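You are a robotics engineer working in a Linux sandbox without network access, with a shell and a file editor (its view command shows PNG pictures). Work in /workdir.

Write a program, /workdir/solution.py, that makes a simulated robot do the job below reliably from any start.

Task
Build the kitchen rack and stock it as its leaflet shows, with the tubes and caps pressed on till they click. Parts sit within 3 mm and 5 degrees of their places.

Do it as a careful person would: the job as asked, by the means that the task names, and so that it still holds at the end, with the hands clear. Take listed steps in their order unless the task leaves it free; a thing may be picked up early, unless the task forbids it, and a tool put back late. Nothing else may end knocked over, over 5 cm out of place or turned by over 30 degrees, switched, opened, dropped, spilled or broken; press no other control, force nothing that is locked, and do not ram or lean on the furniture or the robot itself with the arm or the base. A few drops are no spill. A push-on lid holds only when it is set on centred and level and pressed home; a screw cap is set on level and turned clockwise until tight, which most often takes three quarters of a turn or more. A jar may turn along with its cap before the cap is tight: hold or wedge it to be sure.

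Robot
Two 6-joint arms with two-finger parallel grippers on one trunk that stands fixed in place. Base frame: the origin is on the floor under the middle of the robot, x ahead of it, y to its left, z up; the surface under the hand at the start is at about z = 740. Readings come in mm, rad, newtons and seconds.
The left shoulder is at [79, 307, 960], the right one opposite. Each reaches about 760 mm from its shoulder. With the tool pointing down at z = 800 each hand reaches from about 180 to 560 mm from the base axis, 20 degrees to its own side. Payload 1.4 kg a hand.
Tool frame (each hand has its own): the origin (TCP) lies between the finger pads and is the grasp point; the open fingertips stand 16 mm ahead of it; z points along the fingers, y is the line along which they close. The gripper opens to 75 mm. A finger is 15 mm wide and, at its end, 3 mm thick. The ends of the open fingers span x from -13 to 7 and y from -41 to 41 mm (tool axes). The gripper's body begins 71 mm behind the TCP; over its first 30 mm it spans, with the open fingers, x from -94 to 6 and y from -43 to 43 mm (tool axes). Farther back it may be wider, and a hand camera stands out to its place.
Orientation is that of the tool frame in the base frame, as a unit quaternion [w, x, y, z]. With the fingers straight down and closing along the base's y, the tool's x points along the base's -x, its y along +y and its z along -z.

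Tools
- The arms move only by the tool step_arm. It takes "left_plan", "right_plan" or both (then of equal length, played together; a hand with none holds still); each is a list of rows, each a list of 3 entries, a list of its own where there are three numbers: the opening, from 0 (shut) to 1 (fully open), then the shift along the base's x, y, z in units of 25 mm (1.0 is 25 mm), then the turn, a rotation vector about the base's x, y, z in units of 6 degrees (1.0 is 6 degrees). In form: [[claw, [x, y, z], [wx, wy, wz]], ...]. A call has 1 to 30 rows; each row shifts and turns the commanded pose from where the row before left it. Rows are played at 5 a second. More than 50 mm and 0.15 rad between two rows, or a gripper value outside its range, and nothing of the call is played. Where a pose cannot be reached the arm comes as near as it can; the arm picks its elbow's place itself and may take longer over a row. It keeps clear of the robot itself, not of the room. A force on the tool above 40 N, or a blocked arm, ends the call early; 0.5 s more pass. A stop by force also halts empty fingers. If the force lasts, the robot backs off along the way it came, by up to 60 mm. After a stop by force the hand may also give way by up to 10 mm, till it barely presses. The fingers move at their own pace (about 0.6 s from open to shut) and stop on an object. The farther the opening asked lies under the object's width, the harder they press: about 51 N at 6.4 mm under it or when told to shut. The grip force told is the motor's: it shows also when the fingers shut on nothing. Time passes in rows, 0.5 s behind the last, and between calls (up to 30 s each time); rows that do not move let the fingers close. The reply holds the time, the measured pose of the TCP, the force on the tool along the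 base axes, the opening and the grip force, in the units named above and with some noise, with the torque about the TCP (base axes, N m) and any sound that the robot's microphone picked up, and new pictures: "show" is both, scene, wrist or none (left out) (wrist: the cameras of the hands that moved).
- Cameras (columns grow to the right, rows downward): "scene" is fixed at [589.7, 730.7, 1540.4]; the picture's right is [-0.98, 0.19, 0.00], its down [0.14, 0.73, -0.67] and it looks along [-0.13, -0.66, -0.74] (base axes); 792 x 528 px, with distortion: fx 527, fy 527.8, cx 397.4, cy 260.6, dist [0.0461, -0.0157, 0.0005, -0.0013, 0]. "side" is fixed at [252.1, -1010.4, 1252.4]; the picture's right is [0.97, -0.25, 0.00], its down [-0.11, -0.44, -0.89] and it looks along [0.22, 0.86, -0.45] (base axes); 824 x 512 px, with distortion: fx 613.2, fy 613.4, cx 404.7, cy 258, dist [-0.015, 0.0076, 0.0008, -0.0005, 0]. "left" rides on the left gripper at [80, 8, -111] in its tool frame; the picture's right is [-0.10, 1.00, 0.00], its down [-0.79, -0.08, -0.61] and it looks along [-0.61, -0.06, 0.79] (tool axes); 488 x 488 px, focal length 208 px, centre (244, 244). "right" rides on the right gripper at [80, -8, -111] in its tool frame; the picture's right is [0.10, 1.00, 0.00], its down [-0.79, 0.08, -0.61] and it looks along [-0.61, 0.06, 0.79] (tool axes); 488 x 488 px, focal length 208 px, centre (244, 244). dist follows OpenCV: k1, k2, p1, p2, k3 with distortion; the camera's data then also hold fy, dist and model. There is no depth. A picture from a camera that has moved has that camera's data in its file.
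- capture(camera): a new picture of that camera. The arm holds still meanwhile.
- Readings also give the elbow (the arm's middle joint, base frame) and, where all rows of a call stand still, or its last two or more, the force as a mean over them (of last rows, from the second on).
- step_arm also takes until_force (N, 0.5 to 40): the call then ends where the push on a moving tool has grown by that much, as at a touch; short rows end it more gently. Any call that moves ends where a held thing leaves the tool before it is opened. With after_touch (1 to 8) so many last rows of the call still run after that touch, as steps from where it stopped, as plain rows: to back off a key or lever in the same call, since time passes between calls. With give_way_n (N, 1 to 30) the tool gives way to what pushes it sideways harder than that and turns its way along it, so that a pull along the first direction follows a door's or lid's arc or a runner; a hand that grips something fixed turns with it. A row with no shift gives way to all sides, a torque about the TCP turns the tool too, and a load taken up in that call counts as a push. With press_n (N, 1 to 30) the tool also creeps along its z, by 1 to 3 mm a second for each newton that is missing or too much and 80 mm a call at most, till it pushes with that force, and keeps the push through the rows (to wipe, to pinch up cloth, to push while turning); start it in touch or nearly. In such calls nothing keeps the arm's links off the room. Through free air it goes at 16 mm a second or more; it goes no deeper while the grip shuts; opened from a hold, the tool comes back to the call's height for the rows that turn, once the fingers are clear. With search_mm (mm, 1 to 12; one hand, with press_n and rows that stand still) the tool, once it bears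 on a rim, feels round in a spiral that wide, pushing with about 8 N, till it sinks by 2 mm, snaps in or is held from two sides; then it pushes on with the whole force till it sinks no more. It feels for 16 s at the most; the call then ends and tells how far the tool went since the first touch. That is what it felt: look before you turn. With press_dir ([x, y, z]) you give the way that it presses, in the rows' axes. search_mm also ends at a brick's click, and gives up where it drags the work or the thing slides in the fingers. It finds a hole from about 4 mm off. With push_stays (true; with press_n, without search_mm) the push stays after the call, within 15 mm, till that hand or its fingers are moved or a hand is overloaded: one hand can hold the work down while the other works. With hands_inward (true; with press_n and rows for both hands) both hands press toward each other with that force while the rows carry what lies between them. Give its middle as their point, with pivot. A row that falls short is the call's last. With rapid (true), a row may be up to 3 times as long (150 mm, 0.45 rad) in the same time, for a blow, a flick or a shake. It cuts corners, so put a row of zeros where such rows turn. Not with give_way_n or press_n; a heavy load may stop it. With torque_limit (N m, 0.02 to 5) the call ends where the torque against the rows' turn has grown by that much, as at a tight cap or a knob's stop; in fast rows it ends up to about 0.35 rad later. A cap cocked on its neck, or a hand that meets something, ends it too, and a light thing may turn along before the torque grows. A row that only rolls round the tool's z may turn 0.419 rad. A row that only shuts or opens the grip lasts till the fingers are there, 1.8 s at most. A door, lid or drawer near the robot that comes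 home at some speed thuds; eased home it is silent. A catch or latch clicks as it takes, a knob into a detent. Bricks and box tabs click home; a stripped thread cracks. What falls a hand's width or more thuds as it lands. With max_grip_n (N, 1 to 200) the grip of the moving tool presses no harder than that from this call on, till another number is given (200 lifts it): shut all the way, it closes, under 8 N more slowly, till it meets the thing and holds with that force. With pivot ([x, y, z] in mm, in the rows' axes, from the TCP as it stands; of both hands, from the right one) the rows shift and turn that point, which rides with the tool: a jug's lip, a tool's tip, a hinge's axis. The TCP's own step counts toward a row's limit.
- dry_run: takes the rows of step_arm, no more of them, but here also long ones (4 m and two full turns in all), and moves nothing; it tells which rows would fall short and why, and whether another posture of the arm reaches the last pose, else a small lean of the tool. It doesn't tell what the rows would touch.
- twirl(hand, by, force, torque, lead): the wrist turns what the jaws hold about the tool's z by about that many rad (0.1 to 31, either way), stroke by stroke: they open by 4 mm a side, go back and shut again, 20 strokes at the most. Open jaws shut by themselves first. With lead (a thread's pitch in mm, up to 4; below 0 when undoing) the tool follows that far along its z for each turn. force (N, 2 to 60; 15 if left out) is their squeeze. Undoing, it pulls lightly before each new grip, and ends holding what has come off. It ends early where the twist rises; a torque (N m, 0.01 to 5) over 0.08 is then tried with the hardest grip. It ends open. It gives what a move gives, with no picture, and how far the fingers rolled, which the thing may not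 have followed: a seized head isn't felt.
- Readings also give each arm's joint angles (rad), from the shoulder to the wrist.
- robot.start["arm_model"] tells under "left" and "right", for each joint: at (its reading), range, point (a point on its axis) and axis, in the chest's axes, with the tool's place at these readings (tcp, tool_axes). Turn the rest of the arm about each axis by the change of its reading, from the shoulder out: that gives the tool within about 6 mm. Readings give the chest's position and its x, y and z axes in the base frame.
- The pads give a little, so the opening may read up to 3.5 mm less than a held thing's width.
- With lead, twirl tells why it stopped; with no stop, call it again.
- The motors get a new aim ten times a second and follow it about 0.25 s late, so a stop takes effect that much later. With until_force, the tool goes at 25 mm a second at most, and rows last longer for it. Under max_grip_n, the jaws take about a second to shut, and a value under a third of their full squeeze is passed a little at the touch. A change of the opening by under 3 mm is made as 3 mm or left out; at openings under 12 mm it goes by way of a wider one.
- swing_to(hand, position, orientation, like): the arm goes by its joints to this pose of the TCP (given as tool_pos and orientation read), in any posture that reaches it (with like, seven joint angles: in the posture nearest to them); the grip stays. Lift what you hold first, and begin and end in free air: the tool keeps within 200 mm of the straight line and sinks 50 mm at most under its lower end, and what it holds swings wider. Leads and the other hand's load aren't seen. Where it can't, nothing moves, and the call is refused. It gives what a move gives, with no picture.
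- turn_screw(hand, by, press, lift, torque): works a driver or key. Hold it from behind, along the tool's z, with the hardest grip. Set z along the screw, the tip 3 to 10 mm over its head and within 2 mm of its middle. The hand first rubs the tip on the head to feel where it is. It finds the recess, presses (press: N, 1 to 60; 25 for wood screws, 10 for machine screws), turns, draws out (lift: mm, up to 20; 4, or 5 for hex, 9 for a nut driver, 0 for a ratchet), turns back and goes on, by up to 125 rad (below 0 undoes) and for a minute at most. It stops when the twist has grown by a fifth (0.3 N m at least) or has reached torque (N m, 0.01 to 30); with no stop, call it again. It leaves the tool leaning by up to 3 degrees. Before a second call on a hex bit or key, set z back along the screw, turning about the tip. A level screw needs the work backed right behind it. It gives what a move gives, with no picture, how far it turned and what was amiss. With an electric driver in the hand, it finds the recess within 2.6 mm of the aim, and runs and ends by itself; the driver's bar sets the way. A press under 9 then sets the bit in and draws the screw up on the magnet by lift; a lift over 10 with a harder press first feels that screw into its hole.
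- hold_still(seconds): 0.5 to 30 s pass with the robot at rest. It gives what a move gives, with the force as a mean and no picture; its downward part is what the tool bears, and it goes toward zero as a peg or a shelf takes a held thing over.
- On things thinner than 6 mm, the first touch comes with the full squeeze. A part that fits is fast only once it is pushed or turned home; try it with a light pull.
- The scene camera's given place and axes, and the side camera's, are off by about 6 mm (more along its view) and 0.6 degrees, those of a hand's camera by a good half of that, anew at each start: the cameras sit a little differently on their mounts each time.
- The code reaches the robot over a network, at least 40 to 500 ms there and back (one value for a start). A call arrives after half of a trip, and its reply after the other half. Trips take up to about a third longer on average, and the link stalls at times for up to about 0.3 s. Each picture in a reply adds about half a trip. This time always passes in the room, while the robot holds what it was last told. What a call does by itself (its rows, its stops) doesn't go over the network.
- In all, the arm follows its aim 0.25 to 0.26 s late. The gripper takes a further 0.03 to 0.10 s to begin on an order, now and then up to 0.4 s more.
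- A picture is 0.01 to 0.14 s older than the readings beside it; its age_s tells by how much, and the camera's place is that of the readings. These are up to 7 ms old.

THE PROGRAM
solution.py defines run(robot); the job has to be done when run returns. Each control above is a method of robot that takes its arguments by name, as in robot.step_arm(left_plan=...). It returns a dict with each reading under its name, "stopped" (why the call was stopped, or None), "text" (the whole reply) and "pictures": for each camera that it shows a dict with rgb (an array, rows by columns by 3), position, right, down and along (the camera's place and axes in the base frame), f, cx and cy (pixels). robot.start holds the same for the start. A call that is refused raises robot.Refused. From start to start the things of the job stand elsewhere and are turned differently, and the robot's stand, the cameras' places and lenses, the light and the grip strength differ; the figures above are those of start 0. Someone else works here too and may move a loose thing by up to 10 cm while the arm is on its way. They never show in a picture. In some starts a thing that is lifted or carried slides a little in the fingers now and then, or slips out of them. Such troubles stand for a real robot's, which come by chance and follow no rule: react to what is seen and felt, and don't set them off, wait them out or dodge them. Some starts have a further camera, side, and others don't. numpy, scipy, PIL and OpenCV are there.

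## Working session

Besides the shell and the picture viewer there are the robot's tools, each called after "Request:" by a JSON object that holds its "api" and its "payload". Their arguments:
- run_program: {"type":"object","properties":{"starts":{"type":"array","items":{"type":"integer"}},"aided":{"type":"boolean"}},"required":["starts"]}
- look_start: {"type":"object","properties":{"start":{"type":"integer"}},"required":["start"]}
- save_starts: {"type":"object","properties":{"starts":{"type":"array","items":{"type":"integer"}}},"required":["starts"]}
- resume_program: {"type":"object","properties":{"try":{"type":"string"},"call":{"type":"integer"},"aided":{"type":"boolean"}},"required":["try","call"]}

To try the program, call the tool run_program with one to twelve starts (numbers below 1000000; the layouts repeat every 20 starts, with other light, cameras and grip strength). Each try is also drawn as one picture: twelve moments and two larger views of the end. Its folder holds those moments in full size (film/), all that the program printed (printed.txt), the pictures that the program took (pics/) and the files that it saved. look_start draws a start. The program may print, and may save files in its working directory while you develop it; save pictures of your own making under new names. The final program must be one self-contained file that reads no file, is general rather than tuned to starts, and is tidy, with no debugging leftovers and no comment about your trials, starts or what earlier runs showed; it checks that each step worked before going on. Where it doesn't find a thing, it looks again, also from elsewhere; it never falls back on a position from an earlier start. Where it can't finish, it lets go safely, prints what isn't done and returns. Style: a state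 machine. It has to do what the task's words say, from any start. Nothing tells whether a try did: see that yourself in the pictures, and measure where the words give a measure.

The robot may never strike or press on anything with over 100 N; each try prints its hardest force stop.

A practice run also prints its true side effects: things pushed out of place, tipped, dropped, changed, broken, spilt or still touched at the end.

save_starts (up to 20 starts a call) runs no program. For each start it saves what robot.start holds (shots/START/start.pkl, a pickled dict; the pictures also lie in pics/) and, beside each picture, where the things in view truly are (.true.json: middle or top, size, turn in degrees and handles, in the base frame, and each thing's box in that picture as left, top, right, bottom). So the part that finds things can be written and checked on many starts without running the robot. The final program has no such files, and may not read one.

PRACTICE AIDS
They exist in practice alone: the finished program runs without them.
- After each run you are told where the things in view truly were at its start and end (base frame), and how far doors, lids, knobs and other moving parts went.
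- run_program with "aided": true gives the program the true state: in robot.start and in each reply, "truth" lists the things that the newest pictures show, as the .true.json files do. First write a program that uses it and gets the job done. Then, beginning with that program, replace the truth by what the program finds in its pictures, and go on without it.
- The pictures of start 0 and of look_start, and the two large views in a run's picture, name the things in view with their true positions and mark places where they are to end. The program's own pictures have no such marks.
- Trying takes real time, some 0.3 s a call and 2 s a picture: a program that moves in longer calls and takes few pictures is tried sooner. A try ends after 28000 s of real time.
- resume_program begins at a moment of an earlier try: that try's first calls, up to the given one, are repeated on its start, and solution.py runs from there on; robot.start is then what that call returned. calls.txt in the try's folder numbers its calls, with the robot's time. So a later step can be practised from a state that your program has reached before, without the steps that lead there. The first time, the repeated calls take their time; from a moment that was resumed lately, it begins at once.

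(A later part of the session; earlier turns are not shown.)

```bash
cd /workdir; cat src/p6_cell.py src/p4_arm.py src/p5_space.py
```

```text
# ---------------------------------------------------------------- moving and looking

class Trouble(Exception):
    """A step did not go as planned; the state machine looks again and retries."""


# A way in which a thing may have moved: the doubt that it adds, by how much it must better a fit, and a turn about y in degrees.
Slip = collections.namedtuple("Slip", "doubt price turn", defaults=[0])


def least_quality(kind):
    """Tubes mirror the table, so that some of their edges never show; the fingers show all of theirs."""
    return {"tube": 0.45, "fingers": 0.68}.get(family(kind), 0.5)


def rows_of(arm, commands, hold=0):
    """Commanded poses as rows of steps that are short enough, followed by rows that stand still."""
    poses = [arm.command]
    for pose in commands:
        way = twist_of(inverse(poses[-1]) @ pose)
        poses += list(blend(poses[-1], pose, int(max(norm(way[:3]) / 48, norm(way[3:]) / 0.145)) + 1))
    poses += poses[-1:] * hold
    return [[arm.claw, ((b - a)[:3, 3] / 25).tolist(), (twist_of(b @ inverse(a))[3:] / (6 * DEG)).tolist()]
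            for a, b in zip(poses, poses[1:])]


class Cell:
    """The robot with all it knows of the table."""

    def __init__(self, robot):
        self.robot, self.belief, self.rng = robot, Belief(), np.random.default_rng(0)
        self.arms = [Arm(self.belief, name, robot.start) for name in ("left", "right")]
        self.parts, self.sounds, self.to_unseen, self.unsafe, self.bumped = [], [], None, [], False
        self.table_colours = {arm.name: Picture(robot.start["pictures"][arm.name], arm.camera, USUAL_TABLE).true_table_colour(arm.fingers)
                              for arm in self.arms}

    def other(self, arm):
        return self.arms[arm is self.arms[0]]

    def solids(self, without=()):
        return [(p.shape, p.pose) for p in self.parts if p not in without]

    def space(self, arm=None, without=(), more=()):
        """Obstacles; those for a moving arm include the other one as it stands."""
        solids = self.solids([*without, arm and arm.held]) + [*more, *self.unsafe, (ROBOT_STAND, frame())]
        other = arm and self.other(arm)
        return Space(solids, other and other.balls(other.q, other.opening), self.to_unseen)

    def play(self, arm, commands=(), claw=None, hold=0, show="none", **options):
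        """Sends commanded poses to an arm, and takes in the readings."""
        arm.claw = arm.claw if claw is None else float(np.clip(claw / FULL_OPENING, 0, 1))
        rows = rows_of(arm, commands, hold)
        for first in range(0, len(rows), 30):
            last = first + 30 >= len(rows)
            reply = self.robot.step_arm(**{arm.name + "_plan": rows[first:first + 30]}, show=show if last else "none", **options)
            for each in self.arms:
                each.read(reply)
            self.sounds.append(str(reply.get("heard", "")))
            if reply["stopped"] or f"{arm.name} hand out of reach" in reply["text"]:
                arm.command, self.bumped = arm.reading, self.bumped or "force" in str(reply["stopped"])
                if arm.held is not None and "left the tool" in reply["text"]:
                    raise Trouble(f"the {arm.held.kind} slipped out")
                return reply
        arm.command = [arm.command, *commands][-1]
        return reply

    def reaches(self, arm, commands):
        return "fall short" not in self.robot.dry_run(**{arm.name + "_plan": rows_of(arm, commands)})["text"]

    def glide(self, arm, pose, step=15.0, **options):
        """A straight move; the command keeps the lead that it has on the soft joints."""
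        goal = arm.reading_for(pose)
        goal = frame(goal[:3, :3] @ arm.reading[:3, :3].T @ arm.command[:3, :3], (goal - arm.reading + arm.command)[:3, 3])
        way = twist_of(inverse(arm.command) @ goal)
        swing = joint_distance(*joints_for(arm.side, np.array([arm.command, goal]))[0])
        n = int(max(norm(way[:3]), 200 * norm(way[3:]), swing / 3) / step) + 1
        ends = np.r_[8 * np.arange(1, n), 8 * n - np.array([3, 1, 0] if n > 1 else [0])] - 1
        return self.play(arm, blend(arm.command, goal, 8 * n)[ends], **options)

    def approach(self, arm, pose, **options):
        if self.glide(arm, pose, **options)["stopped"]:
            raise Trouble(f"the {arm.name} hand met something")

    def settle(self, arm, pose, tolerance=1.0, tries=4):
        """Small corrections, until the hand is at the pose; one that makes it bear on something is taken back."""
        free = arm.force[2]
        for _ in range(tries):
            miss, before = twist_of(inverse(arm.pose) @ pose), arm.command
            if np.hypot(norm(miss[:3]), 50 * norm(miss[3:])) < tolerance:
                break
            self.approach(arm, pose, hold=1)
            if arm.force[2] > free + 14:
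                self.play(arm, [before], hold=1)
                break

    def travel(self, arm, pose, claw=None):
        """A long move by a free way; the fingers go to a new opening where they have room for it."""
        widest = max(arm.opening, claw or 0)
        for room in (32, 32, 24, 24, 17, 17, 11):
            route = find_route(arm, arm.joints(pose)[0], self.space(arm), room, widest, self.rng)
            if route is not None:
                break
        else:
            raise Trouble(f"no free way for the {arm.name} arm")
        path = np.vstack([arm.q] + [joint_path(a, b, 2)[1:] for a, b in zip(route, route[1:])])
        tools = link_frames(arm.side, path)[-1]
        turn = norm(np.diff(tools[:, :3, :3], axis=0).reshape(-1, 9)) / 2 ** 0.5
        way = np.cumsum(np.r_[0, np.maximum(norm(np.diff(tools[:, :3, 3], axis=0)), turn * 340)])
        top, stops = min(38.0 if arm.held is None else 28.0, 1.2 * room), [way[-1]]
        while stops[-1] > 0:
            stops.append(stops[-1] - min(top, 4 + 0.7 * (way[-1] - stops[-1]), 10 + 0.5 * stops[-1]))
        rows = np.unique(np.searchsorted(way, stops))
        legs = [(rows, None)]
        if claw is not None and abs(claw - arm.claw * FULL_OPENING) > 1:
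            space = self.space(arm)
            room = np.min([space.gaps(*arm.balls(path[rows], w), within=20).min(1) for w in (0, widest / 2, widest)], 0)
            at = room.argmax()
            legs = [(rows[:at + 1], None), (np.r_[rows[at], rows[at], rows[at:]], claw)]
        arm.command = arm.reading
        if any(self.play(arm, tools[leg], opening)["stopped"] for leg, opening in legs) or norm((arm.pose - pose)[:3, 3]) > 40:
            raise Trouble(f"the {arm.name} arm was stopped on its way")

    def picture(self, reply, camera):
        return Picture(reply["pictures"][camera.kind], camera, self.table_colours[camera.kind])

    def screens(self, thing):
        """Whatever may hide the thing."""
        others = [p for p in self.parts if norm(p.place - thing.place) < 420] + [arm.fingers for arm in self.arms]
        return [(p.shape, p.pose) for p in others if p is not thing]

    def fit(self, picture, thing, slips=(), axes=np.eye(4)):
        """Fits a thing to a picture; where that goes badly and a slip explains it, the slip is taken as real.

        What is on the rack slips with the whole rack."""
        least, whole = least_quality(thing.kind), thing
        while isinstance(whole.parent, Thing):
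            whole = whole.parent
        fit = Fit(picture, thing, self.screens(thing))
        best = fit.quality - 0.03 * fit.surprise - (fit.surprise > 6)
        before = kept = whole.local, self.belief.P[whole.at, whole.at].copy()
        for slip in slips if fit.count > 0 and (fit.quality < least + 0.15 or fit.surprise > 3.5) else ():
            whole.local = whole.local @ axes @ spin(1, slip.turn * DEG) @ inverse(axes)
            whole.loosen(slip.doubt, axes)
            other = Fit(picture, thing, self.screens(thing))
            worth = other.quality - slip.price - 0.07 * max(other.surprise - 2.3, 0)
            well_seen = other.count > max(12, thing.shape.radius / 3 * (whole.parent is None))
            if well_seen and other.quality > least + 0.1 and worth > best and other.surprise < 6:
                fit, best, kept = other, worth, (whole.local, self.belief.P[whole.at, whole.at].copy())
            whole.local, self.belief.P[whole.at, whole.at] = before
        whole.local, self.belief.P[whole.at, whole.at] = kept
        fit.good = fit.quality > least and fit.surprise < 6
        return fit

    def measure(self, picture, thing, slips=(), axes=np.eye(4)):
        """Takes in a thing's fit to a picture if it is good."""
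        fit = self.fit(picture, thing, slips, axes)
        if fit.good:
            fit.accept()
        return fit.good

    def look(self, arm, hold=2):
        return self.picture(self.play(arm, hold=hold, show="wrist"), arm.camera)

    def idle(self, arm):
        """Whether the arm is parked."""
        return norm(arm.pose[:3, 3] - arm.berth[:3, 3]) < 40

    def park(self, arm):
        """Takes an arm up and out of the other's way."""
        if not self.idle(arm):
            self.travel(arm, arm.berth)

    def view(self, arm, target, distance, toward):
        """Takes a picture of a place from well above the table, looking as nearly along the given way as the arm can."""
        azimuth, tilt, roll = np.mgrid[0:360:30, 0:61:10, 0:360:30].reshape(3, -1) * DEG
        sight = frame(p=target) @ aimed(azimuth, tilt) @ spin(2, roll)
        tools = sight @ shift(z=-distance) @ spin(0, -22 * DEG) @ inverse(arm.camera.local)
        q, slack = arm.joints(tools)
        cost = angle_between(sight[:, :3, 2], toward) / DEG + joint_distance(q, arm.q) / 40 + 12 * np.abs(q[:, 5])
        order = [i for i in np.argsort(cost) if slack[i] > 15 and tools[i, 2, 3] > TABLE_Z + 120][:150]
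        if order:
            self.park(self.other(arm))
            places, radii = arm.balls(q[order], FULL_OPENING, arm.load)
            free = (self.space(arm).gaps(places, radii) > 25).all(1) & (places[..., 2] - radii > TABLE_Z + 95).all(1)
            if free.any():
                self.travel(arm, tools[order[free.argmax()]], FULL_OPENING if arm.held is None else None)
                return self.look(arm)
        raise Trouble(f"the {arm.name} arm can't look there")
# ---------------------------------------------------------------- arms

def camera_mount(side):
    """Where a hand's camera is meant to sit, in the tool's axes."""
    right, along = np.array([-0.0977 * side, 0.9952, 0]), np.array([-0.61, -0.0597 * side, 0.7902])
    return frame(Rotation.from_matrix(np.c_[right, np.cross(along, right), along]).as_matrix(), (80.6, 8 * side, -110.6))


class Arm:
    """One arm: its readings, its command, and the model of how the true pose departs from them."""

    REST = spread(0.9, 0.9, 0.3, 0.3)

    def __init__(self, belief, name, readings):
        self.belief, self.name, self.side = belief, name, 1 if name == "left" else -1
        self.offsets = belief.add(np.array([1, 1, 1, 2, 2, 2]) * DEG, np.array([0, 0.4, 0, 0, 0, 0]) * DEG)
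        self.waves = belief.add(np.full(12, 0.5 * DEG))
        self.backlash = belief.add(np.full(6, 0.08 * DEG), 0.08 * DEG)
        self.footing = belief.add(spread(6, 4, 0.6, 0.3), np.array([0, 0, 0, 0, -0.6 * DEG, 0]))
        self.rest = belief.add(self.REST)
        self.berth = shift(280, 520 * self.side, 1030) @ aimed(45 * DEG * self.side, 15 * DEG)
        self.q, self.lag, self.held, self.opening = None, np.zeros(6), None, -1
        self.fingers = Thing(belief, "fingers", None, frame(), spread(0.1, 0.1, 0.05, 0.05), self)
        self.read(readings)
        self.command, self.claw = self.reading, min(1.0, self.opening / FULL_OPENING)
        self.camera = Thing(belief, name, None, camera_mount(self.side), spread(2.5, 3.5, 0.4, 0.4), self)

    def read(self, readings):
        w, x, y, z = readings[self.name + "_orientation"]
        self.reading = frame(Rotation.from_quat([x, y, z, w]).as_matrix(), readings[self.name + "_tool_pos"])
        self.force = np.array(readings.get(self.name + "_mean force", readings[self.name + "_ft_force"]), float)
        opening = readings[self.name + "_gripper_width"]
        if abs(opening - self.opening) > 0.25:
            self.opening, self.fingers.shape = opening, hand_shape(opening)
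        q = joints_for(self.side, self.reading)[0]
        if self.q is not None and np.abs(q - self.q).max() > 0.0015:
            self.lag = np.clip(self.lag + (q - self.q) / (0.15 * DEG), -1, 1)
            keep = np.exp(-norm(q - self.q) / 0.8 - 0.04)
            belief = self.belief
            belief.x[self.rest] *= keep
            belief.P[self.rest] *= keep
            belief.P[:, self.rest] *= keep
            belief.loosen(self.rest, self.REST * np.sqrt(1 - keep ** 2))
        self.q = q

    def joint_errors(self, q):
        x = self.belief.x
        return x[self.offsets] + x[self.waves][:6] * np.sin(q) + x[self.waves][6:] * np.cos(q) - x[self.backlash] * self.lag

    @property
    def foot(self):
        origin = shift(60, 300 * self.side, 920)
        return origin @ nudge(self.belief.x[self.footing]) @ inverse(origin)

    @property
    def links(self):
        return [self.foot @ T for T in link_frames(self.side, self.q + self.joint_errors(self.q))]

    @property
    def pose(self):
        """Where the tool truly is."""
        return self.tool_at(self.q)

    def tool_at(self, q):
        return self.foot @ link_frames(self.side, q + self.joint_errors(q))[-1] @ nudge(self.belief.x[self.rest])

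    def jacobian(self):
        belief, signs = self.belief, (-self.side, 1, 1, 1, self.side, self.side)
        axes = np.array([s * adjoint(T)[:, 3 + k] for T, k, s in zip(self.links, (2, 1, 1, 1, 0, 2), signs)]).T
        J = belief.columns(self.offsets, axes)
        J[:, self.waves] = np.c_[axes * np.sin(self.q), axes * np.cos(self.q)]
        J[:, self.backlash] = -axes * self.lag
        J[:, self.footing] = adjoint(shift(60, 300 * self.side, 920))
        J[:, self.rest] = adjoint(self.pose)
        return J

    def joints(self, tool):
        """Joint readings at which the tool truly has these poses, and the slack left there."""
        q, slack = joints_for(self.side, inverse(self.foot) @ tool @ inverse(nudge(self.belief.x[self.rest])))
        q = q - self.joint_errors(q - self.joint_errors(q))
        return q, np.minimum(slack, joint_slack(q))

    def reading_for(self, tool):
        return link_frames(self.side, self.joints(tool)[0])[-1]

    def balls(self, q, opening, load=None):
        """Places and radii of balls that fill the hand, the forearm and a load (shape, pose in the hand)."""
        hand = hand_balls(self.side, opening)
        if load is not None:
            hand = np.vstack([hand, np.c_[apply(load[1], load[0].balls[:, :3]), load[0].balls[:, 3]]])
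        links = link_frames(self.side, q + self.joint_errors(q))
        places = [apply(self.tool_at(q), hand[:, :3]), apply(links[2], FOREARM_BALLS[:, :3]), apply(links[3], WRIST_BALLS[:, :3])]
        return np.concatenate(places, -2), np.r_[hand[:, 3], FOREARM_BALLS[:, 3], WRIST_BALLS[:, 3]]

    @property
    def load(self):
        return None if self.held is None else (self.held.shape, self.held.local)


# ---------------------------------------------------------------- free space

ROBOT_STAND = Shape([block((-178, 178), (-440, 440), (780, 1020))], STEEL,
                    blocks=[(0, 0, 178, 440, 0, 780, 868), (60, 300, 70, 70, 70, 858, 1020)])
TRAVEL_FLOOR, UNSEEN_TOP = TABLE_Z + 58, TABLE_Z + 300


def on_grid(grid, places):
    """The values of a grid over the table, under these places."""
    at = (places[..., :2] - TABLE_GRID[0, 0, :2]) / GRID_STEP
    return map_coordinates(grid, np.moveaxis(at, -1, 0), order=1, mode="nearest")


class Space:
    """What an arm has to keep clear of: solids given as (shape, pose), the other arm's balls,
    and what may stand where the table was not seen, given as a grid of distances."""

    def __init__(self, solids, other_arm=None, to_unseen=None):
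        self.solids = [(shape, inverse(pose)) for shape, pose in solids]
        self.other, self.to_unseen = other_arm, to_unseen

    def gaps(self, places, radii, within=40.0):
        """Each ball's distance from the nearest obstacle, where that is under the given reach."""
        flat = places.reshape(-1, 3)
        size = np.broadcast_to(radii, places.shape[:-1]).ravel()
        nearest = np.full(len(flat), np.inf)
        low, high = flat.min(0) - within - size.max(), flat.max(0) + within + size.max()
        for shape, to_shape in self.solids:
            centre = -to_shape[:3, 3] @ to_shape[:3, :3]
            if norm(centre - np.clip(centre, low, high)) < shape.radius:
                local = flat @ to_shape[:3, :3].T + to_shape[:3, 3]
                near = np.flatnonzero(np.maximum(shape.low - local, local - shape.high).max(1) < within + size)
                nearest[near] = np.minimum(nearest[near], shape.distance(local[near]))
        if self.to_unseen is not None:
            nearest = np.minimum(nearest, outside(on_grid(self.to_unseen, flat), flat[:, 2] - UNSEEN_TOP))
        if self.other is not None:
            centres, sizes = self.other
            far, which = cKDTree(centres).query(flat, 3, distance_upper_bound=within + 110)
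            nearest = np.minimum(nearest, (far - np.append(sizes, 0)[which]).min(1) - 15)
        return np.minimum(nearest - size, within).reshape(places.shape[:-1])


def clearance(space, shape, poses, within=40.0):
    """How far a solid is from all else, at each of these poses."""
    return space.gaps(apply(poses, shape.balls[:, :3]), shape.balls[:, 3], within=within).min(-1)


def joint_path(a, b, step):
    """Joint angles from a to b, about step mm of the hand's way apart."""
    n = int(joint_distance(a, b) / step) + 2
    return a + np.linspace(0, 1, n)[:, None] * (b - a)


def joint_distance(a, b):
    return norm((a - b) * (550, 450, 380, 220, 200, 130))


def waypoints(arm, goal, rng):
    """Joint angles worth passing through: above and around both ends of a way, and with the arm drawn up between them."""
    nodes = []
    for end in (arm.q, goal):
        tool = arm.tool_at(end)
        inward = -unit((tool[:3, 3] - (60, 300 * arm.side, 0)) * (1, 1, 0))
        steps = [Z * up + inward * back for up, back in ((40, 0), (90, 20), (150, 50), (220, 110), (50, 70), (110, 140))]
        steps += [-80 * tool[:3, 2], 100 * Z, 170 * Z, *rng.uniform((-110, -110, 10), (110, 110, 220), (8, 3))]
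        q, slack = arm.joints(moved(tool[None], np.array(steps)))
        nodes += list(q[slack > 3])
    for _ in range(30):
        high = arm.q + rng.uniform(-0.2, 1.2, 6) * (goal - arm.q)
        high[1:3] = rng.uniform(-0.3, 0.8), rng.uniform(1.5, 2.3)
        high[3] = rng.uniform(-0.3, 0.1) + (arm.q[1:4].sum() + goal[1:4].sum()) / 2 - high[1:3].sum()
        nodes.append(np.clip(high, JOINT_LOW + 0.05, JOINT_HIGH - 0.05))
    return np.array(nodes)


def find_route(arm, goal, space, room, opening, rng):
    """Joint angles to pass from where the arm is to the goal, with this much room but near the ends; or None."""
    def gaps(path):
        places, radii = arm.balls(path, opening, arm.load)
        return np.c_[space.gaps(places, radii), places[..., 2] - radii - TRAVEL_FLOOR]

    def free(path):
        way = np.array([joint_distance(path, end) for end in ends])
        way = np.maximum(way[..., None] - 150 * (at_ends[:, None] > 15), 0)
        need = np.minimum((at_ends[:, None] - 2 + room / 250 * way).min(0), room)
        leans = upright and (arm.tool_at(path) @ arm.held.local)[:, 2, 2] < np.cos(40 * DEG)
        return (gaps(path) > need).all(1) & ~np.array(leans)

    ends, between = np.array([arm.q, goal]), waypoints(arm, goal, rng)
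    at_ends, upright = gaps(ends), arm.held is not None and arm.held.shape.radius > 80
    nodes = np.vstack([ends, between[free(between)]])
    cost, checked = joint_distance(nodes[:, None], nodes) + 60, set()
    for _ in range(300):
        length, before = dijkstra(cost, False, 1, return_predecessors=True)
        if length[0] > 1e5:
            break
        way = [0]
        while way[-1] != 1:
            way.append(before[way[-1]])
        for leg in zip(way, way[1:]):
            if leg not in checked and not free(joint_path(*nodes[list(leg)], 14)).all():
                cost[leg] = cost[leg[::-1]] = 1e6
                break
            checked.add(leg)
        else:
            return nodes[way]
    return None
```

```bash
cd /workdir; cat src/p3z_finding.py; cat dev/ov.py dev/ovs.py dev/snap.py
```

```text
# ---------------------------------------------------------------- finding parts

GRID_STEP = 8
TABLE_GRID = np.mgrid[184:1000:GRID_STEP, -760:820:GRID_STEP, TABLE_Z:TABLE_Z + 1][..., 0].transpose(1, 2, 0)


def family(kind):
    return kind.split()[-1]


def on_table(kind, turn):
    """The pose in which a part that is turned in this way rests on the table, over the origin."""
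    lowest = -BASE_PADS if kind == "base" else apply(turn, SHAPES[kind].corners)[:, 2].min()
    return shift(z=TABLE_Z - lowest) @ turn


def ways_to_lie(kind):
    """Poses in which a part can rest, the usual one first."""
    upright, on_its_side = frame(), spin(1, np.pi / 2)
    turns = {"tube": (on_its_side, upright), "cap": (upright, on_its_side)}.get(family(kind), (upright,))
    return [on_table(kind, turn) for turn in turns]


def lying_doubt(kind, pose, across, turn, rise=0.2, tilt=0.05):
    """Doubt in the pose of a part at rest; a round part's turn about its axis is of no account."""
    up = np.abs(pose[2, :3]) > 0.7
    turns = np.where(up, turn, tilt) * (1, 1, 0.001 if SHAPES[kind].small else 1)
    return np.r_[np.where(up, rise, across), turns * DEG]


class Terrain:
    """The heights at which a falling part would meet the table or one of the solids, around a place."""

    STEP, REACH = 2.5, 250

    def __init__(self, solids, shape, place):
        self.shape, self.place = shape, place * (1, 1, 0)
        span = slice(-self.REACH, self.REACH + 1, self.STEP)
        sky = self.place + 1e5 * Z
        rays = unit(np.mgrid[span, span, 0:1].reshape(3, -1).T + self.place + TABLE_Z * Z - sky)
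        depth = np.min([solid.depth(apply(inverse(pose), sky[None])[0], rays @ pose[:3, :3]) for solid, pose in solids], 0, initial=1e6)
        heights = np.maximum(sky[2] + depth * rays[:, 2], TABLE_Z).reshape(int(len(rays) ** 0.5), -1)
        self.heights = cv2.dilate(heights, np.ones((3, 3) if shape.small else (7, 7), np.uint8))

    def height(self, places):
        at = np.clip(((places - self.place)[..., :2] + self.REACH) / self.STEP + 0.5, 0, len(self.heights) - 1).astype(int)
        return self.heights[at[..., 0], at[..., 1]]

    def lower(self, poses):
        """The poses, raised or lowered till the part touches."""
        balls = apply(poses, self.shape.balls[:, :3])
        return moved(poses, Z * (self.height(balls) + self.shape.balls[:, 3] - balls[..., 2]).max(-1, keepdims=True))


Verdict = collections.namedtuple("Verdict", "filled worst_filled worst_border in_view")


class Colours:
    """Rates poses of one kind of part in a picture: its colours should fill it, and the table's or any others surround it."""

    def __init__(self, picture, kind, covered, anywhere=False):
        self.picture, self.shape, self.to_camera = picture, SHAPES[kind], inverse(picture.camera.pose)
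        own, chief = picture.likeness(self.shape.colours), picture.likeness(self.shape.colours[:1])
        if family(kind) == "tube":
            own = np.maximum(np.minimum(1 - picture.wood, 1.5 * own ** 0.25), picture.dark)
        self.layers = np.dstack([own, 1 - own if anywhere else picture.wood, np.ones_like(own), chief]) * ~covered[..., None]
        self.body = self.shape.corners.copy()
        if family(kind) in ("base", "shelf"):
            self.body[:, 2] = np.clip(self.body[:, 2], 0, TRAY_RIM)
        low, high = self.body.min(0), self.body.max(0)
        self.middle, self.half = (low + high) / 2, (high - low) / 2
        self.core = self.middle + np.random.default_rng(0).uniform(-1, 1, (50, 3)) * (self.half - 3)
        corners = block(*zip(low - 3, high + 3)).points
        self.shell = np.vstack([line(p, q, int(norm(q - p) / norm(self.half) * 5) + 1)[0]
                                for p, q in itertools.combinations(corners, 2) if np.count_nonzero(p - q) == 1])

    def rate(self, poses):
        """A quick rating of many poses, with the part taken as a block."""
        poses = self.to_camera @ poses
        core, shell = (self.picture.lookup(self.layers, apply(poses, points)) for points in (self.core, self.shell))
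        eye = inverse(poses)[..., None, :3, 3]
        t = (self.middle + np.array([-1, 1])[:, None, None, None] * self.half - eye) / (self.shell - eye + 1e-9)
        beside = t.min(0).max(-1) > t.max(0).min(-1)
        core, shell = core.mean(-2), (shell * beside[..., None]).sum(-2) / (beside.sum(-1, keepdims=True) + 1e-9)
        filled, bordered = core[:, 0] / (core[:, 2] + 0.02), shell[:, 1] / (shell[:, 2] + 0.02)
        return (filled - 0.2) * bordered * np.minimum((core[:, 2] + shell[:, 2]) / 1.4, 1) * np.minimum(core[:, 3] * 5, 1)

    def outline(self, points):
        """The corners of the pixels' hull, for points given in the camera's axes."""
        return cv2.convexHull(np.float32(self.picture.project(points)))[:, 0].astype(float)

    def judge(self, pose):
        """How well the part's true outline at this pose agrees with the colours."""
        picture, points = self.picture, apply(self.to_camera @ pose, self.body)
        outline = self.outline(points)
        ahead = np.roll(outline, -1, 0) - outline
        way = np.r_[0, np.cumsum(norm(ahead))]
        at = np.linspace(0, way[-1], 120, endpoint=False)
        edge = np.minimum(np.searchsorted(way, at, "right"), len(ahead)) - 1
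        along = unit(ahead[edge])
        rim, out = outline[edge] + along * (at - way[edge])[:, None], along[:, ::-1] * (1, -1)
        inside = rim.mean(0) + (rim - 1.5 * out - rim.mean(0)) * np.array([1, 0.85, 0.6, 0.3])[:, None, None]
        uv = np.concatenate([inside, rim + out * np.array([2.5, 4])[:, None, None]])
        values = picture.sample(self.layers, uv) * ((uv > 0) & (uv < picture.size - 1)).all(-1, keepdims=True)
        core, shell = values[:4].mean(0), values[4:].mean(0)
        sides = np.maximum(out @ around(8)[:, :2].T, 0).T ** 4
        return Verdict(core[:, 0].mean() / (core[:, 2].mean() + 0.02), ((sides @ core[:, 0] + 0.5) / (sides @ core[:, 2] + 0.5)).min(),
                       ((sides @ shell[:, 1] + 0.5) / (sides @ shell[:, 2] + 0.5)).min(), core[:, 2].mean() * (points[:, 2].min() > 15))

    def tube_lengths(self, pose):
        """For a tube on this pose's axis: from -1 (short) to 1 (long), and the best pose for each kind."""
        gain, found, sums = self.layers[..., 0] - 0.33 * self.layers[..., 2], {}, []
        for kind in ("long tube", "short tube"):
            poses, rated = pose @ shift(z=np.arange(-20, 21, 2.0)), []
            for each in poses:
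                mask = np.zeros(gain.shape, np.uint8)
                cv2.fillConvexPoly(mask, np.int32(16 * self.outline(apply(self.to_camera @ each, SHAPES[kind].corners))), 1, shift=4)
                rated.append((gain[mask > 0].sum(), np.count_nonzero(mask)))
            rated = np.array(rated)
            best = (rated[:, 0] - 0.001 * rated[:, 1] * np.abs(np.arange(-10, 11))).argmax()
            found[kind] = poses[best]
            sums.append(rated[best])
        more_gain, more_area = sums[0] - sums[1]
        return np.clip(more_gain / (0.33 * max(more_area, 20)), -1, 1), found

    def promising(self, places):
        """Which of these places for the part's middle are worth a try."""
        local, size = apply(self.to_camera, places), (1 + int(self.shape.radius / 70)) ** 2
        tint = self.picture.lookup(cv2.blur(self.layers, (3 * size,) * 2), local)
        near_ground = self.picture.lookup(cv2.blur(self.layers[..., 1], (40 * size,) * 2), local)
        return (tint[:, 0] > 0.4) & (tint[:, 3] > 0.15) & (near_ground > 0.1) & (norm(local) < 620)


class Contours:
    """Rates poses of a tube in a picture by edges alone, since steel takes on the colours of a tray that it lies in."""

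    def __init__(self, picture, kind, covered):
        self.picture, self.shape, self.to_camera = picture, SHAPES[kind], inverse(picture.camera.pose)
        self.field = picture.edge_field(self.shape.colours, 1.2, 0.03)[..., 2:] * ~covered[..., None]
        points, steps, _, crease = self.shape.edges(1e4 * X)
        shows = (points[:, 2] > self.shape.low[2]) | ((points[:, 0] > 0) & ~crease)
        self.points, self.steps = points[shows], steps[shows]

    def promising(self, places):
        local = apply(self.to_camera, places)
        return self.picture.pixels(local, 10)[1] & (norm(local) < 450)

    def rate(self, poses):
        poses = self.to_camera @ poses
        middle = poses[:, :3, 3]
        z = poses[:, :3, 2] * -np.sign((poses[:, :3, 2] * middle).sum(-1, keepdims=True))
        y = unit(np.cross(middle, z))
        facing = frame(np.stack([np.cross(y, z), y, z], -1), middle)
        at = apply(facing, self.points)
        along = self.picture.project(apply(facing, self.points + self.steps)) - self.picture.project(at)
        (tx, ty), (xx, xy, yy) = np.moveaxis(unit(along), -1, 0), np.moveaxis(self.picture.lookup(self.field, at), -1, 0)
        return np.average((xx - yy) * (ty * ty - tx * tx) - 4 * xy * tx * ty, -1, np.minimum(norm(along), 1.5) + 1e-6)


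def guesses(rater, rest, most, terrain=None, lean=0.0):
    """The likeliest poses of a part that lies in this way, best first; on a terrain it may lean by about so much."""
    shape, rng = rater.shape, np.random.default_rng(0)
    middle, step = apply(rest, shape.middle[None])[0], 1 + int(shape.radius / 70)
    scatter = np.array([4 * step, 4 * step, 0.12, lean, lean * (not shape.small)])

    def posed(places):
        x, y, turn, pitch, roll = places.T
        poses = shift(x, y, middle[2]) @ spin(2, turn) @ spin(1, pitch) @ spin(0, roll) @ moved(rest, -middle)
        return terrain.lower(poses) if terrain else poses

    seeds = np.pad(TABLE_GRID[::step, ::step, :2].reshape(-1, 2), ((0, 0), (0, 3)))
    if terrain:
        seeds = seeds[norm(seeds[:, :2] - terrain.place[:2]) < terrain.REACH - shape.radius / 2]
    seeds = seeds[rater.promising(apply(posed(seeds), shape.middle[None])[:, 0])]
    turns = np.arange(1 if shape.small and abs(rest[2, 2]) > 0.5 else 12) * np.pi / 12
    places = (seeds[:, None] + turns[:, None] * np.eye(5)[2]).reshape(-1, 5)
    if terrain:
        places = np.vstack([places + rng.normal(size=places.shape) * scatter * (0.6, 0.6, 0.6, 1, 1) for _ in range(4)])
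    rating, found = np.concatenate([rater.rate(posed(p)) for p in np.array_split(places, len(places) // 1000 + 1)]), []
    while len(found) < most and rating.max(initial=0) > 0.12:
        best = places[rating.argmax()]
        rating[norm(places[:, :2] - best[:2]) < min(0.6 * shape.radius, 25 if terrain else np.inf)] = 0
        for width in np.repeat((1, 0.7, 0.4, 0.25), 3 if terrain else 1):
            tries = np.vstack([best, best + rng.normal(size=(100, 5)) * scatter * width])
            rated = rater.rate(posed(tries))
            best = tries[rated.argmax()]
        found.append((rated.max(), posed(best[None])[0]))
    return [pose for _, pose in sorted(found, key=lambda guess: -guess[0])]
from snap import *
from lab import truth,kind_of
import time,os
MODE=os.environ.get('M','rc');PERT=float(os.environ.get('P',0));SEED=int(os.environ.get('S',0))
for run in sys.argv[1:]:
    t0=time.process_time();N=snaps(run)[1:9];c=Scout(start_of(run));Q=[];lost=[];lo=c.lose;c.lose=lambda p:(lost.append(p.kind),lo(p))
    if 'r' in MODE and int(run[:3])<=30: N=N[:4]+N[:3:-1]
    rng=np.random.default_rng(SEED+int(run[4:]))
    for a in c.arms: c.belief.x[a.offsets]+=rng.normal(size=6)*np.array([1,1,1,2,2,2])*DEG*PERT
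    for n in N:
        o,p=snap(run,n)
        for a in c.arms: a.read(o.reply)
        a=c.arms[p.camera.kind=='right'];p=c.picture(o.reply,a.camera);c.measure(p,a.fingers);first=c.best_matches(p) if 'c' in MODE else ();Q.append(len(first));c.scan(p,first=first)
    T=[t for t in o.reply['truth'] if kind_of(t)];E=[];T=[t for n in N for t in snap(run,n)[0].reply['truth'] if kind_of(t)]
    for p in c.parts:
        d=min((np.array(t['centre'])-p.middle for t in T if family(kind_of(t))==family(p.kind)),key=norm,default=np.ones(3)*99)
        if norm(d)<45: E.append(d[:2])
    E=np.array(E);x=c.belief.x
    print(run,[k[:6] for k in c.lacking()],len(E),len(c.parts),'mean',E.mean(0).round(),'sd',E.std(0).round(1),x[c.arms[0].footing][:3].round(),*Q,'lost',len(lost),f'{time.process_time()-t0:.0f}s',flush=True)
from snap import *
import re
for d in sorted(glob.glob('/workdir/runs/03[0-9]_start*')):
    run=d.split('/')[-1].replace('start','')
    if not os.path.exists(d+'/log.txt') if (os:=__import__('os')) else 0: continue
    L=open(d+'/log.txt').read();m=re.findall(r'== #(\d+) \S+ find_parts',L);k=re.findall(r'== #(\d+) \S+ choose',L)
    if not m or not k or not snaps(run): continue
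    n=[s for s in snaps(run) if s>int(m[0])][0];c,p=snap(run,n);x=c.belief.x
    n2=[s for s in snaps(run) if s>int(k[0])][0];c2,p=snap(run,n2)
    z=[np.r_[(x[a.offsets]/DEG-(0,.4,0,0,0,0))/(1,1,1,2,2,2),(x[a.footing]-(0,0,0,0,-.6*DEG,0))/spread(6,4,.6,.3),x[a.waves]/(.5*DEG)] for a in c.arms]
    print(run,'overviews',L.count(' look_around'),'parts',len(c.parts),'sure',sum(p.sure for p in c.parts),'sight',sum(p.sightings for p in c.parts),'loss',c.losses,c2.losses,'chi',[round(norm(v),1) for v in z],'looks',sum(int(m[0])<s<=int(k[0]) for s in snaps(run)))
from core import *
import core,types
class _Dummy: pass
def _load(f):
    class U(pickle.Unpickler):
        def persistent_load(s,p): return None if p=='robot' else SHAPES[p[1:]] if p[0]=='S' else getattr(core,p[1:])
    return U(open(f,'rb')).load()
def rdir(run): return '/workdir/runs/'+run.replace('_','_start')
@functools.cache
def colours(run):
    o={}
    for n in snaps(run)[1::-1]:
        c,p=snap(run,n,dict(left=USUAL_TABLE,right=USUAL_TABLE));o[p.camera.kind]=p.true_table_colour(p.camera.parent.fingers)
    return o
def snap(run,n,tc=None):
    c,cam,reply,data,png,move=_load(f'{rdir(run)}/s{n:04d}.pkl');data['rgb']=cv2.imdecode(png,1);reply['pictures']={cam.kind:data}
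    c.reply,c.move=reply,move;upgrade(c)
    if tc or int(run[:3])<30: c.table_colours=tc or colours(run)
    return c,c.picture(reply,cam)
def upgrade(c):
    if not hasattr(c,'unsafe'):
        c.unsafe=[];c.lost={}
        if not hasattr(c.belief,'things'): c.belief.things=[*c.parts,c.probe]+[t for a in c.arms for t in (a.fingers,a.camera)]
        for p in c.parts:
            if not hasattr(p,'evidence'): p.evidence=-3 if p.kind=='short tube' else 3
def snaps(run): return sorted(int(f[-8:-4]) for f in glob.glob(rdir(run)+'/s[0-9]*.pkl'))
def ck(run,name): return _load(glob.glob(f'{rdir(run)}/ck{name}*.pkl')[0])
COL={'base':(60,160,60),'beige shelf':(170,200,210),'orange shelf':(40,130,240),'cap':(0,120,0),'blue box':(220,120,40),'pink box':(200,120,240),'yellow box':(0,210,230),'long tube':(60,60,60),'short tube':(140,140,140)}
def topmap(c,s='',sc=2.5):
    W,H=int(1600/sc),int(950/sc);im=np.full((H,W,3),255,'uint8');px=lambda p:np.int32(np.c_[(800-p[:,1])/sc,(1000-p[:,0])/sc])
    if getattr(c,'to_edge',None) is not None:
        G=TABLE_GRID.reshape(-1,3)
        for u,e,f in zip(px(G),c.to_edge.ravel(),c.to_unseen.ravel()):
            if e==0: cv2.circle(im,tuple(map(int,u)),2,(170,170,255) if f<0 else (225,225,225),-1)
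    for t in c.parts: cv2.fillConvexPoly(im,cv2.convexHull(px(apply(t.pose,t.shape.corners))),COL[t.kind])
    for y in (300,-300): cv2.circle(im,tuple(map(int,px(np.array([[60,y,0]]))[0])),int(600/sc),(200,200,200),1)
    cv2.putText(im,str(s),(5,20),0,.6,(0,0,0));cv2.rectangle(im,(0,0),(W-1,H-1),(0,0,0));return im
def start_of(run):
    import json
    o,_=snap(run,0);pics={}
    for k in('left','right'):
        d=json.load(open(f'{rdir(run)}/pics/000_{k}.json'));d['rgb']=cv2.imread(f'{rdir(run)}/pics/000_{k}.png')[...,::-1];pics[k]=d
    class R: start=dict(o.reply,pictures=pics)
    return R
```

```bash
cd /workdir; sed -n '/^class Outline/,$p' src/p3_vision.py; sed -n '/^class Belief/,/^class Thing/p' src/p3_vision.py; cat dev/ed.py
```

```text
class Outline:
    """The edges of a shape that a picture should show, with the shape at a pose in the camera's axes.

    Each edge may show a little off its true place, and more so on shiny metal: these are its biases.
    """

    def __init__(self, picture, shape, pose, screens):
        self.picture, self.shape = picture, shape
        eye = inverse(pose)[:3, 3]
        samples = shape.edges(eye)
        seen = picture.pixels(apply(pose, samples[0]), 4)[1]
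        points, steps, edge, crease = (values[seen] for values in samples)
        at = apply(pose, points)
        along = picture.project(apply(pose, points + steps)) - picture.project(at)
        normal = unit(along)[:, ::-1] * (1, -1)
        aside = np.c_[normal, np.zeros(len(at))] * at[:, 2:] / picture.focal
        far = norm(at)
        own = shape.depth(eye, unit(np.vstack([at + 0.9 * aside, at - 0.9 * aside])) @ pose[:3, :3]).reshape(2, -1)
        wide = unit(np.vstack([at + 2.5 * aside, at - 2.5 * aside]))
        other = np.full(len(wide), np.inf)
        for screen, screen_pose in screens:
            other = np.minimum(other, screen.depth(inverse(screen_pose)[:3, 3], wide @ screen_pose[:3, :3]))
        free = (own.max(0) > far - 2.5) & (other.reshape(2, -1).min(0) > far - 3)
        stands_out = (own.max(0) > far + 7) & (own.min(0) < far + 7)
        keep = free & (stands_out | crease) & (norm(along) > 0.15)
        outward = np.where(own[0] < own[1], -1, 1)
        self.points, self.normal = points[keep], (normal * outward[:, None])[keep]
        doubt = outward * np.where(crease | (not shape.shiny), 0.25, 0.9)
        self.biases = (edge[keep, None] == np.unique(edge[keep])) * doubt[keep, None]
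        self.border = np.isinf(own.max(0))[keep]
        self.half = np.clip(norm(along), 0.7, 3.0)[keep]
        self.weight = np.where(self.border, 1.0, np.where(crease[keep] & shape.shiny, 1.5, 0.35)) * np.clip(norm(along)[keep], 0.3, 1.5) / 1.5

    def pixels(self, pose):
        return self.picture.project(apply(pose, self.points))

    def slopes(self, pose):
        """How each sample's pixel moves with a twist in the shape's axes."""
        step = np.array([0.05] * 3 + [0.0005] * 3)
        return np.moveaxis((self.pixels(pose @ nudge(np.diag(step))) - self.pixels(pose)) / step[:, None, None], 0, -1)

    def scorer(self, pose, blur, reach):
        """A function that rates many poses near this one by how well the edges meet the picture."""
        picture, uv = self.picture, self.pixels(pose)
        low = np.clip(uv.min(0) - reach, 0, picture.size - 8).astype(int)
        high = np.clip(uv.max(0) + reach, low + 8, picture.size).astype(int)
        window = (slice(low[1], high[1]), slice(low[0], high[0]))
        field = np.pad(picture.edge_field(self.shape.colours, blur, 0.4, window), ((1, 1), (1, 1), (0, 0)))
        pick = np.unique(np.linspace(0, len(uv) - 1, 160).astype(int))
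        (nx, ny), border = self.normal[pick].T, self.border[pick]
        mix = np.c_[-nx * border, -ny * border, nx * nx - 0.3, 2 * nx * ny, ny * ny - 0.3]
        mix = np.float32(mix * self.weight[pick, None] / self.weight[pick].sum())

        def score(poses):
            at = np.clip(picture.project(apply(poses, self.points[pick])) - low + 1.5, 0, high - low + 1).astype(int)
            return np.einsum("hsk,sk->h", field[at[..., 1], at[..., 0]], mix)
        return score

    def find_edges(self, pose, reach):
        """Offsets along each normal at which the picture has an edge, and how sure each one is."""
        picture, uv = self.picture, self.pixels(pose)
        s = np.arange(-reach - 3.5, reach + 3.6, 0.5)
        along = self.normal[:, ::-1] * (1, -1) * self.half[:, None]
        grid = uv[:, None, None] + s[:, None, None] * self.normal[:, None, None]
        profile = picture.sample(picture.rgb, grid + np.linspace(-1, 1, 5)[:, None] * along[:, None, None]).mean(2)
        inner, outer = profile[:, 3:-6] + profile[:, 4:-5], profile[:, 5:-4] + profile[:, 6:-3]
        inner, outer = (inner + profile[:, 2:-7]) / 3, (outer + profile[:, 7:-2]) / 3
        level = norm(profile).mean(1, keepdims=True) + 5
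        hue = norm(np.cross(inner, outer)) / level
        shade = np.abs(norm(outer) - norm(inner))
        strength = np.hypot(hue, shade * np.where(self.border, 0.2, 0.5)[:, None])
        before, here, after = strength[:, :-2], strength[:, 1:-1], strength[:, 2:]
        offset = s[5:-6] + 0.25 + 0.25 * np.clip((before - after) / np.minimum(before - 2 * here + after, -1e-6), -1, 1)
        floor = 0.012 * level + 0.25 * picture.noise
        sure = ((here >= before) & (here > after)) * here ** 2 / (here ** 2 + floor ** 2)
        sure *= np.minimum(here / (strength.max(1, keepdims=True) + 1e-6) * 2, 1)
        inside = np.log(profile[:, 1:-10] + 2)
        off = [(inside[..., [0, 2]] - inside[..., 1:2] - picture.table_colour - c[:2]) / c[2:] for c in self.shape.colours]
        alike = np.exp(-0.125 * np.min([(o * o).sum(-1) for o in off], 0))
        return offset, sure * np.where(self.border[:, None], 0.3 + 0.7 * alike, 1)


class Fit:
    """The pose of a thing that best explains one picture, given what was believed before."""

    def __init__(self, picture, thing, screens, roughly_there=False):
        self.thing, self.quality, self.count = thing, 0.0, 0
        to_camera = inverse(picture.camera.pose)
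        screens = [(shape, to_camera @ pose) for shape, pose in screens]
        self.start = to_camera @ thing.pose
        self.G = adjoint(inverse(thing.pose)) @ (thing.jacobian() - picture.camera.jacobian())
        self.prior = self.G @ thing.belief.P @ self.G.T + np.diag(spread(0.05, 0.05, 0.02, 0.02) ** 2)
        self.sight = np.r_[inverse(self.start)[:3, 3], 0, 0, 0]
        self.pixel = norm(self.sight) / picture.focal
        self.cloud = self.prior
        if roughly_there:
            near = np.diag(spread(4, 4, 4.5, 4.5) ** 2) + np.outer(self.sight, self.sight) * 0.03 ** 2
            self.cloud = np.linalg.inv(np.linalg.inv(self.prior) + np.linalg.inv(near))
        self.step, self.surprise = np.zeros(6), 0.0
        for stage in (self.search, self.refine, self.refine):
            self.outline = Outline(picture, thing.shape, self.pose, screens)
            if self.outline.weight.sum() < 6:
                self.quality = self.count = 0.0
                return
            stage()

    @property
    def pose(self):
        return self.start @ nudge(self.step)

    def search(self):
        """Narrows a cloud of guesses down to the best, from coarse to fine."""
        slopes = self.outline.slopes(self.start)
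        doubt = np.sqrt(np.percentile(np.einsum("sik,kl,sil->s", slopes, self.cloud, slopes), 80))
        if doubt < 1.0:
            return
        rng, root = np.random.default_rng(0), np.linalg.cholesky(self.cloud)
        guesses = rng.normal(size=(int(np.clip(200 * doubt, 400, 2500)), 6)) * 1.3
        blur = np.clip(doubt / 3, 1.2, 4)
        for width in (0.45, 0.3, 0.2, 0.12, 0.08):
            score = self.outline.scorer(self.start, blur, 4 * doubt + 8)
            rating = score(self.start @ nudge(guesses @ root.T)) - 0.004 * (guesses ** 2).sum(1)
            best = guesses[np.argsort(-rating)[:20]]
            pairs = rng.integers(0, 20, (3, 350))
            fresh = best[pairs[0] // 2] + 0.6 * (best[pairs[1]] - best[pairs[2]])
            guesses = np.vstack([best, fresh + rng.normal(size=fresh.shape) * width * min(1, 3 / doubt)])
            blur = max(blur * 0.7, 0.8)
        self.step = root @ best[0]

    def refine(self):
        outline = self.outline
        offset, sure = outline.find_edges(self.pose, 3)
        J = np.c_[np.einsum("si,sik->sk", outline.normal, outline.slopes(self.pose)), outline.biases]
        state = np.r_[self.step, np.zeros(J.shape[1] - 6)]
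        offset, stiffness = offset + (J @ state)[:, None], np.eye(len(state))
        stiffness[:6, :6] = np.linalg.inv(self.prior)
        scale = min(1, 40 / outline.weight.sum()) / 0.4 ** 2
        for width in (1.5, 1.1, 0.8, 0.7, 0.6):
            miss = offset - (J @ state)[:, None]
            vote = sure * np.exp(-0.5 * (miss / width) ** 2)
            total = vote.sum(1)
            weight = scale * outline.weight * total / (total + 0.15)
            whole = J.T @ (J * weight[:, None]) + stiffness
            state += np.linalg.solve(whole, J.T @ (weight * (vote * miss).sum(1) / (total + 1e-9)) - stiffness @ state)
        self.step, self.information = state[:6], np.linalg.inv(np.linalg.inv(whole)[:6, :6]) - stiffness[:6, :6]
        self.met = (sure * (np.abs(miss) < 0.9)).max(1)
        self.quality = np.average(self.met, weights=outline.weight)
        self.count = outline.weight.sum()
        self.surprise = np.sqrt(self.step @ stiffness[:6, :6] @ self.step)

    def accept(self):
        """Takes the fit in, allowing for errors that all its edges share."""
        shared = np.diag((spread(0.3, 0.3, 0.15, 0.15) * self.pixel) ** 2)
        shared += np.outer(self.sight, self.sight) * (0.002 + 0.4 * self.pixel / self.thing.shape.radius) ** 2
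        soften = np.linalg.inv(np.eye(6) + self.information @ shared)
        information = soften @ self.information
        stiffness = np.linalg.inv(self.prior)
        step = np.linalg.solve(stiffness + information, soften @ (stiffness + self.information) @ self.step)
        self.thing.belief.update(self.G, step, information)


class Belief:
    """One Gaussian over the errors of the arms, the cameras and the parts' places."""

    def __init__(self):
        self.x, self.P = np.zeros(0), np.zeros((0, 0))
        self.things = []

    def add(self, spread, mean=0.0):
        at = slice(len(self.x), len(self.x) + len(spread))
        self.x = np.r_[self.x, np.zeros(len(spread)) + mean]
        self.P = np.pad(self.P, (0, len(spread)))
        self.forget(at, spread)
        return at

    def forget(self, at, spread):
        self.P[at], self.P[:, at] = 0, 0
        self.P[at, at] = np.diag(np.square(spread))

    def loosen(self, at, spread):
        self.P[at, at] += np.diag(np.square(spread))

    def replace(self, at, G):
        """From now on these six errors are G times those of before."""
        PG = self.P @ G.T
        self.P[:, at], self.P[at] = PG, PG.T
        self.P[at, at] = G @ PG

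    def columns(self, at, block):
        J = np.zeros((6, len(self.x)))
        J[:, at] = block
        return J

    @contextlib.contextmanager
    def on_trial(self):
        """Whatever is taken in meanwhile is forgotten again."""
        x, P, poses = self.x.copy(), self.P.copy(), [thing.local for thing in self.things]
        yield
        self.x, self.P = x, P
        for thing, pose in zip(self.things, poses):
            thing.local = pose

    def update(self, G, step, information):
        """Takes in a fit that moved the twist G x by step and added this information on it."""
        PG = self.P @ G.T
        S = G @ PG
        self.x += PG @ np.linalg.solve(S + 1e-12 * np.eye(6), step)
        self.P -= PG @ np.linalg.solve(information @ S + np.eye(6), information) @ PG.T
        self.P = (self.P + self.P.T) / 2
        for thing in self.things:
            change = nudge(self.x[thing.at])
            thing.local, self.x[thing.at] = thing.local @ change, 0
            into_new_axes = adjoint(inverse(change))
            self.P[thing.at] = into_new_axes @ self.P[thing.at]
            self.P[:, thing.at] = self.P[:, thing.at] @ into_new_axes.T


def spread(across, up, tilt, turn):
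    """Doubt in a pose: mm across and along its z, degrees of tilt and of turn about its z."""
    return np.array([across, across, up, tilt * DEG, tilt * DEG, turn * DEG])


class Thing:
import glob
def sub(f,a,b,n=1):
    f=glob.glob(f'/workdir/src/{f}_*.py')[0] if '/' not in f else f
    s=open(f).read(); assert a in s,(f,a); assert n==0 or s.count(a)==1,(f,a,s.count(a)); open(f,'w').write(s.replace(a,b))
def func(f,name,text):
    """replace def/class block"""
    import re
    f=glob.glob(f'/workdir/src/{f}_*.py')[0];L=open(f).read().split('\n')
    I=[i for i,l in enumerate(L) if re.match(rf'\s*(def|class) {name}\b',l)];assert len(I)==1,(name,I);i=I[0];ind=len(L[i])-len(L[i].lstrip());j=i+1
    while j<len(L) and (not L[j].strip() or len(L[j])-len(L[j].lstrip())>ind): j+=1
    while not L[j-1].strip(): j-=1
    if not text.strip():
        while L[i-1].strip().startswith('@'): i-=1
        while not L[i-1].strip(): i-=1
    L[i:j]=text.strip('\n').split('\n') if text.strip() else [];open(f,'w').write('\n'.join(L))
```

```bash
cd /workdir/dev; export OMP_NUM_THREADS=1; sed -i "s/03\[0-9\]_start/03[1-9]_start/" ovs.py; timeout 500 python3 ovs.py 2>&1 | cut -c1-150
```

```text
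031_49 overviews 1 parts 17 sure 16 sight 44 loss 0 0 chi [np.float64(1.6), np.float64(1.6)] looks 2
031_53 overviews 1 parts 18 sure 16 sight 47 loss 0 0 chi [np.float64(2.3), np.float64(2.7)] looks 1
031_57 overviews 1 parts 18 sure 16 sight 48 loss 0 0 chi [np.float64(1.8), np.float64(1.0)] looks 1
031_58 overviews 1 parts 17 sure 17 sight 49 loss 0 0 chi [np.float64(1.6), np.float64(1.4)] looks 6
031_59 overviews 1 parts 16 sure 16 sight 46 loss 0 0 chi [np.float64(2.2), np.float64(3.2)] looks 17
031_60 overviews 1 parts 18 sure 16 sight 47 loss 1 1 chi [np.float64(1.9), np.float64(1.6)] looks 1
031_62 overviews 1 parts 17 sure 16 sight 49 loss 0 0 chi [np.float64(2.5), np.float64(2.0)] looks 16
031_65 overviews 1 parts 18 sure 16 sight 46 loss 0 0 chi [np.float64(1.9), np.float64(1.2)] looks 2
032_61 overviews 1 parts 18 sure 15 sight 46 loss 1 1 chi [np.float64(2.7), np.float64(2.3)] looks 5
032_63 overviews 1 parts 18 sure 17 sight 50 loss 0 0 chi [np.float64(1.7), np.float64(1.2)] looks 4
032_64 overviews 1 parts 18 sure 17 sight 50 loss 0 0 chi [np.float64(1.3), np.float64(2.6)] looks 1
032_67 overviews 1 parts 18 sure 17 sight 48 loss 0 0 chi [np.float64(2.1), np.float64(1.2)] looks 1
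032_68 overviews 1 parts 18 sure 17 sight 50 loss 0 0 chi [np.float64(1.3), np.float64(1.2)] looks 1
032_69 overviews 1 parts 18 sure 16 sight 44 loss 0 0 chi [np.float64(1.6), np.float64(1.6)] looks 1
032_70 overviews 1 parts 17 sure 17 sight 44 loss 0 0 chi [np.float64(4.1), np.float64(2.9)] looks 32
032_71 overviews 1 parts 18 sure 16 sight 47 loss 1 1 chi [np.float64(2.6), np.float64(3.2)] looks 2
032_72 overviews 1 parts 17 sure 17 sight 48 loss 0 0 chi [np.float64(1.2), np.float64(1.5)] looks 6
032_74 overviews 1 parts 17 sure 17 sight 49 loss 0 0 chi [np.float64(2.6), np.float64(2.6)] looks 2
032_75 overviews 1 parts 17 sure 16 sight 44 loss 0 0 chi [np.float64(2.2), np.float64(2.6)] looks 6
032_76 overviews 1 parts 17 sure 17 sight 47 loss 0 0 chi [np.float64(1.7), np.float64(1.9)] looks 6
035_83 overviews 1 parts 18 sure 17 sight 49 loss 0 0 chi [np.float64(2.0), np.float64(1.2)] looks 2
035_85 overviews 1 parts 18 sure 17 sight 47 loss 0 0 chi [np.float64(2.2), np.float64(1.2)] looks 1
035_86 overviews 1 parts 18 sure 17 sight 48 loss 0 0 chi [np.float64(1.4), np.float64(3.3)] looks 1
035_96 overviews 1 parts 17 sure 15 sight 44 loss 0 0 chi [np.float64(1.6), np.float64(1.9)] looks 7
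036_116 overviews 1 parts 18 sure 17 sight 49 loss 1 1 chi [np.float64(1.8), np.float64(1.9)] looks 5
036_80 overviews 1 parts 18 sure 15 sight 47 loss 0 0 chi [np.float64(2.0), np.float64(1.6)] looks 2
036_81 overviews 1 parts 19 sure 17 sight 49 loss 0 0 chi [np.float64(2.6), np.float64(2.3)] looks 1
036_82 overviews 1 parts 18 sure 16 sight 51 loss 0 0 chi [np.float64(2.2), np.float64(1.9)] looks 16
036_84 overviews 1 parts 19 sure 18 sight 53 loss 0 0 chi [np.float64(1.3), np.float64(2.4)] looks 1
036_87 overviews 1 parts 20 sure 17 sight 51 loss 0 0 chi [np.float64(2.4), np.float64(1.3)] looks 1
036_89 overviews 1 parts 18 sure 16 sight 45 loss 0 0 chi [np.float64(1.5), np.float64(1.7)] looks 1
036_90 overviews 1 parts 18 sure 11 sight 40 loss 2 18 chi [np.float64(7.3), np.float64(3.9)] looks 25
036_92 overviews 1 parts 17 sure 17 sight 48 loss 0 0 chi [np.float64(1.2), np.float64(1.6)] looks 6
036_93 overviews 1 parts 18 sure 16 sight 49 loss 0 0 chi [np.float64(2.1), np.float64(2.7)] looks 2
036_97 overviews 1 parts 19 sure 16 sight 47 loss 0 0 chi [np.float64(1.8), np.float64(1.3)] looks 1
036_98 overviews 1 parts 18 sure 18 sight 52 loss 0 0 chi [np.float64(1.6), np.float64(1.3)] looks 0
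```

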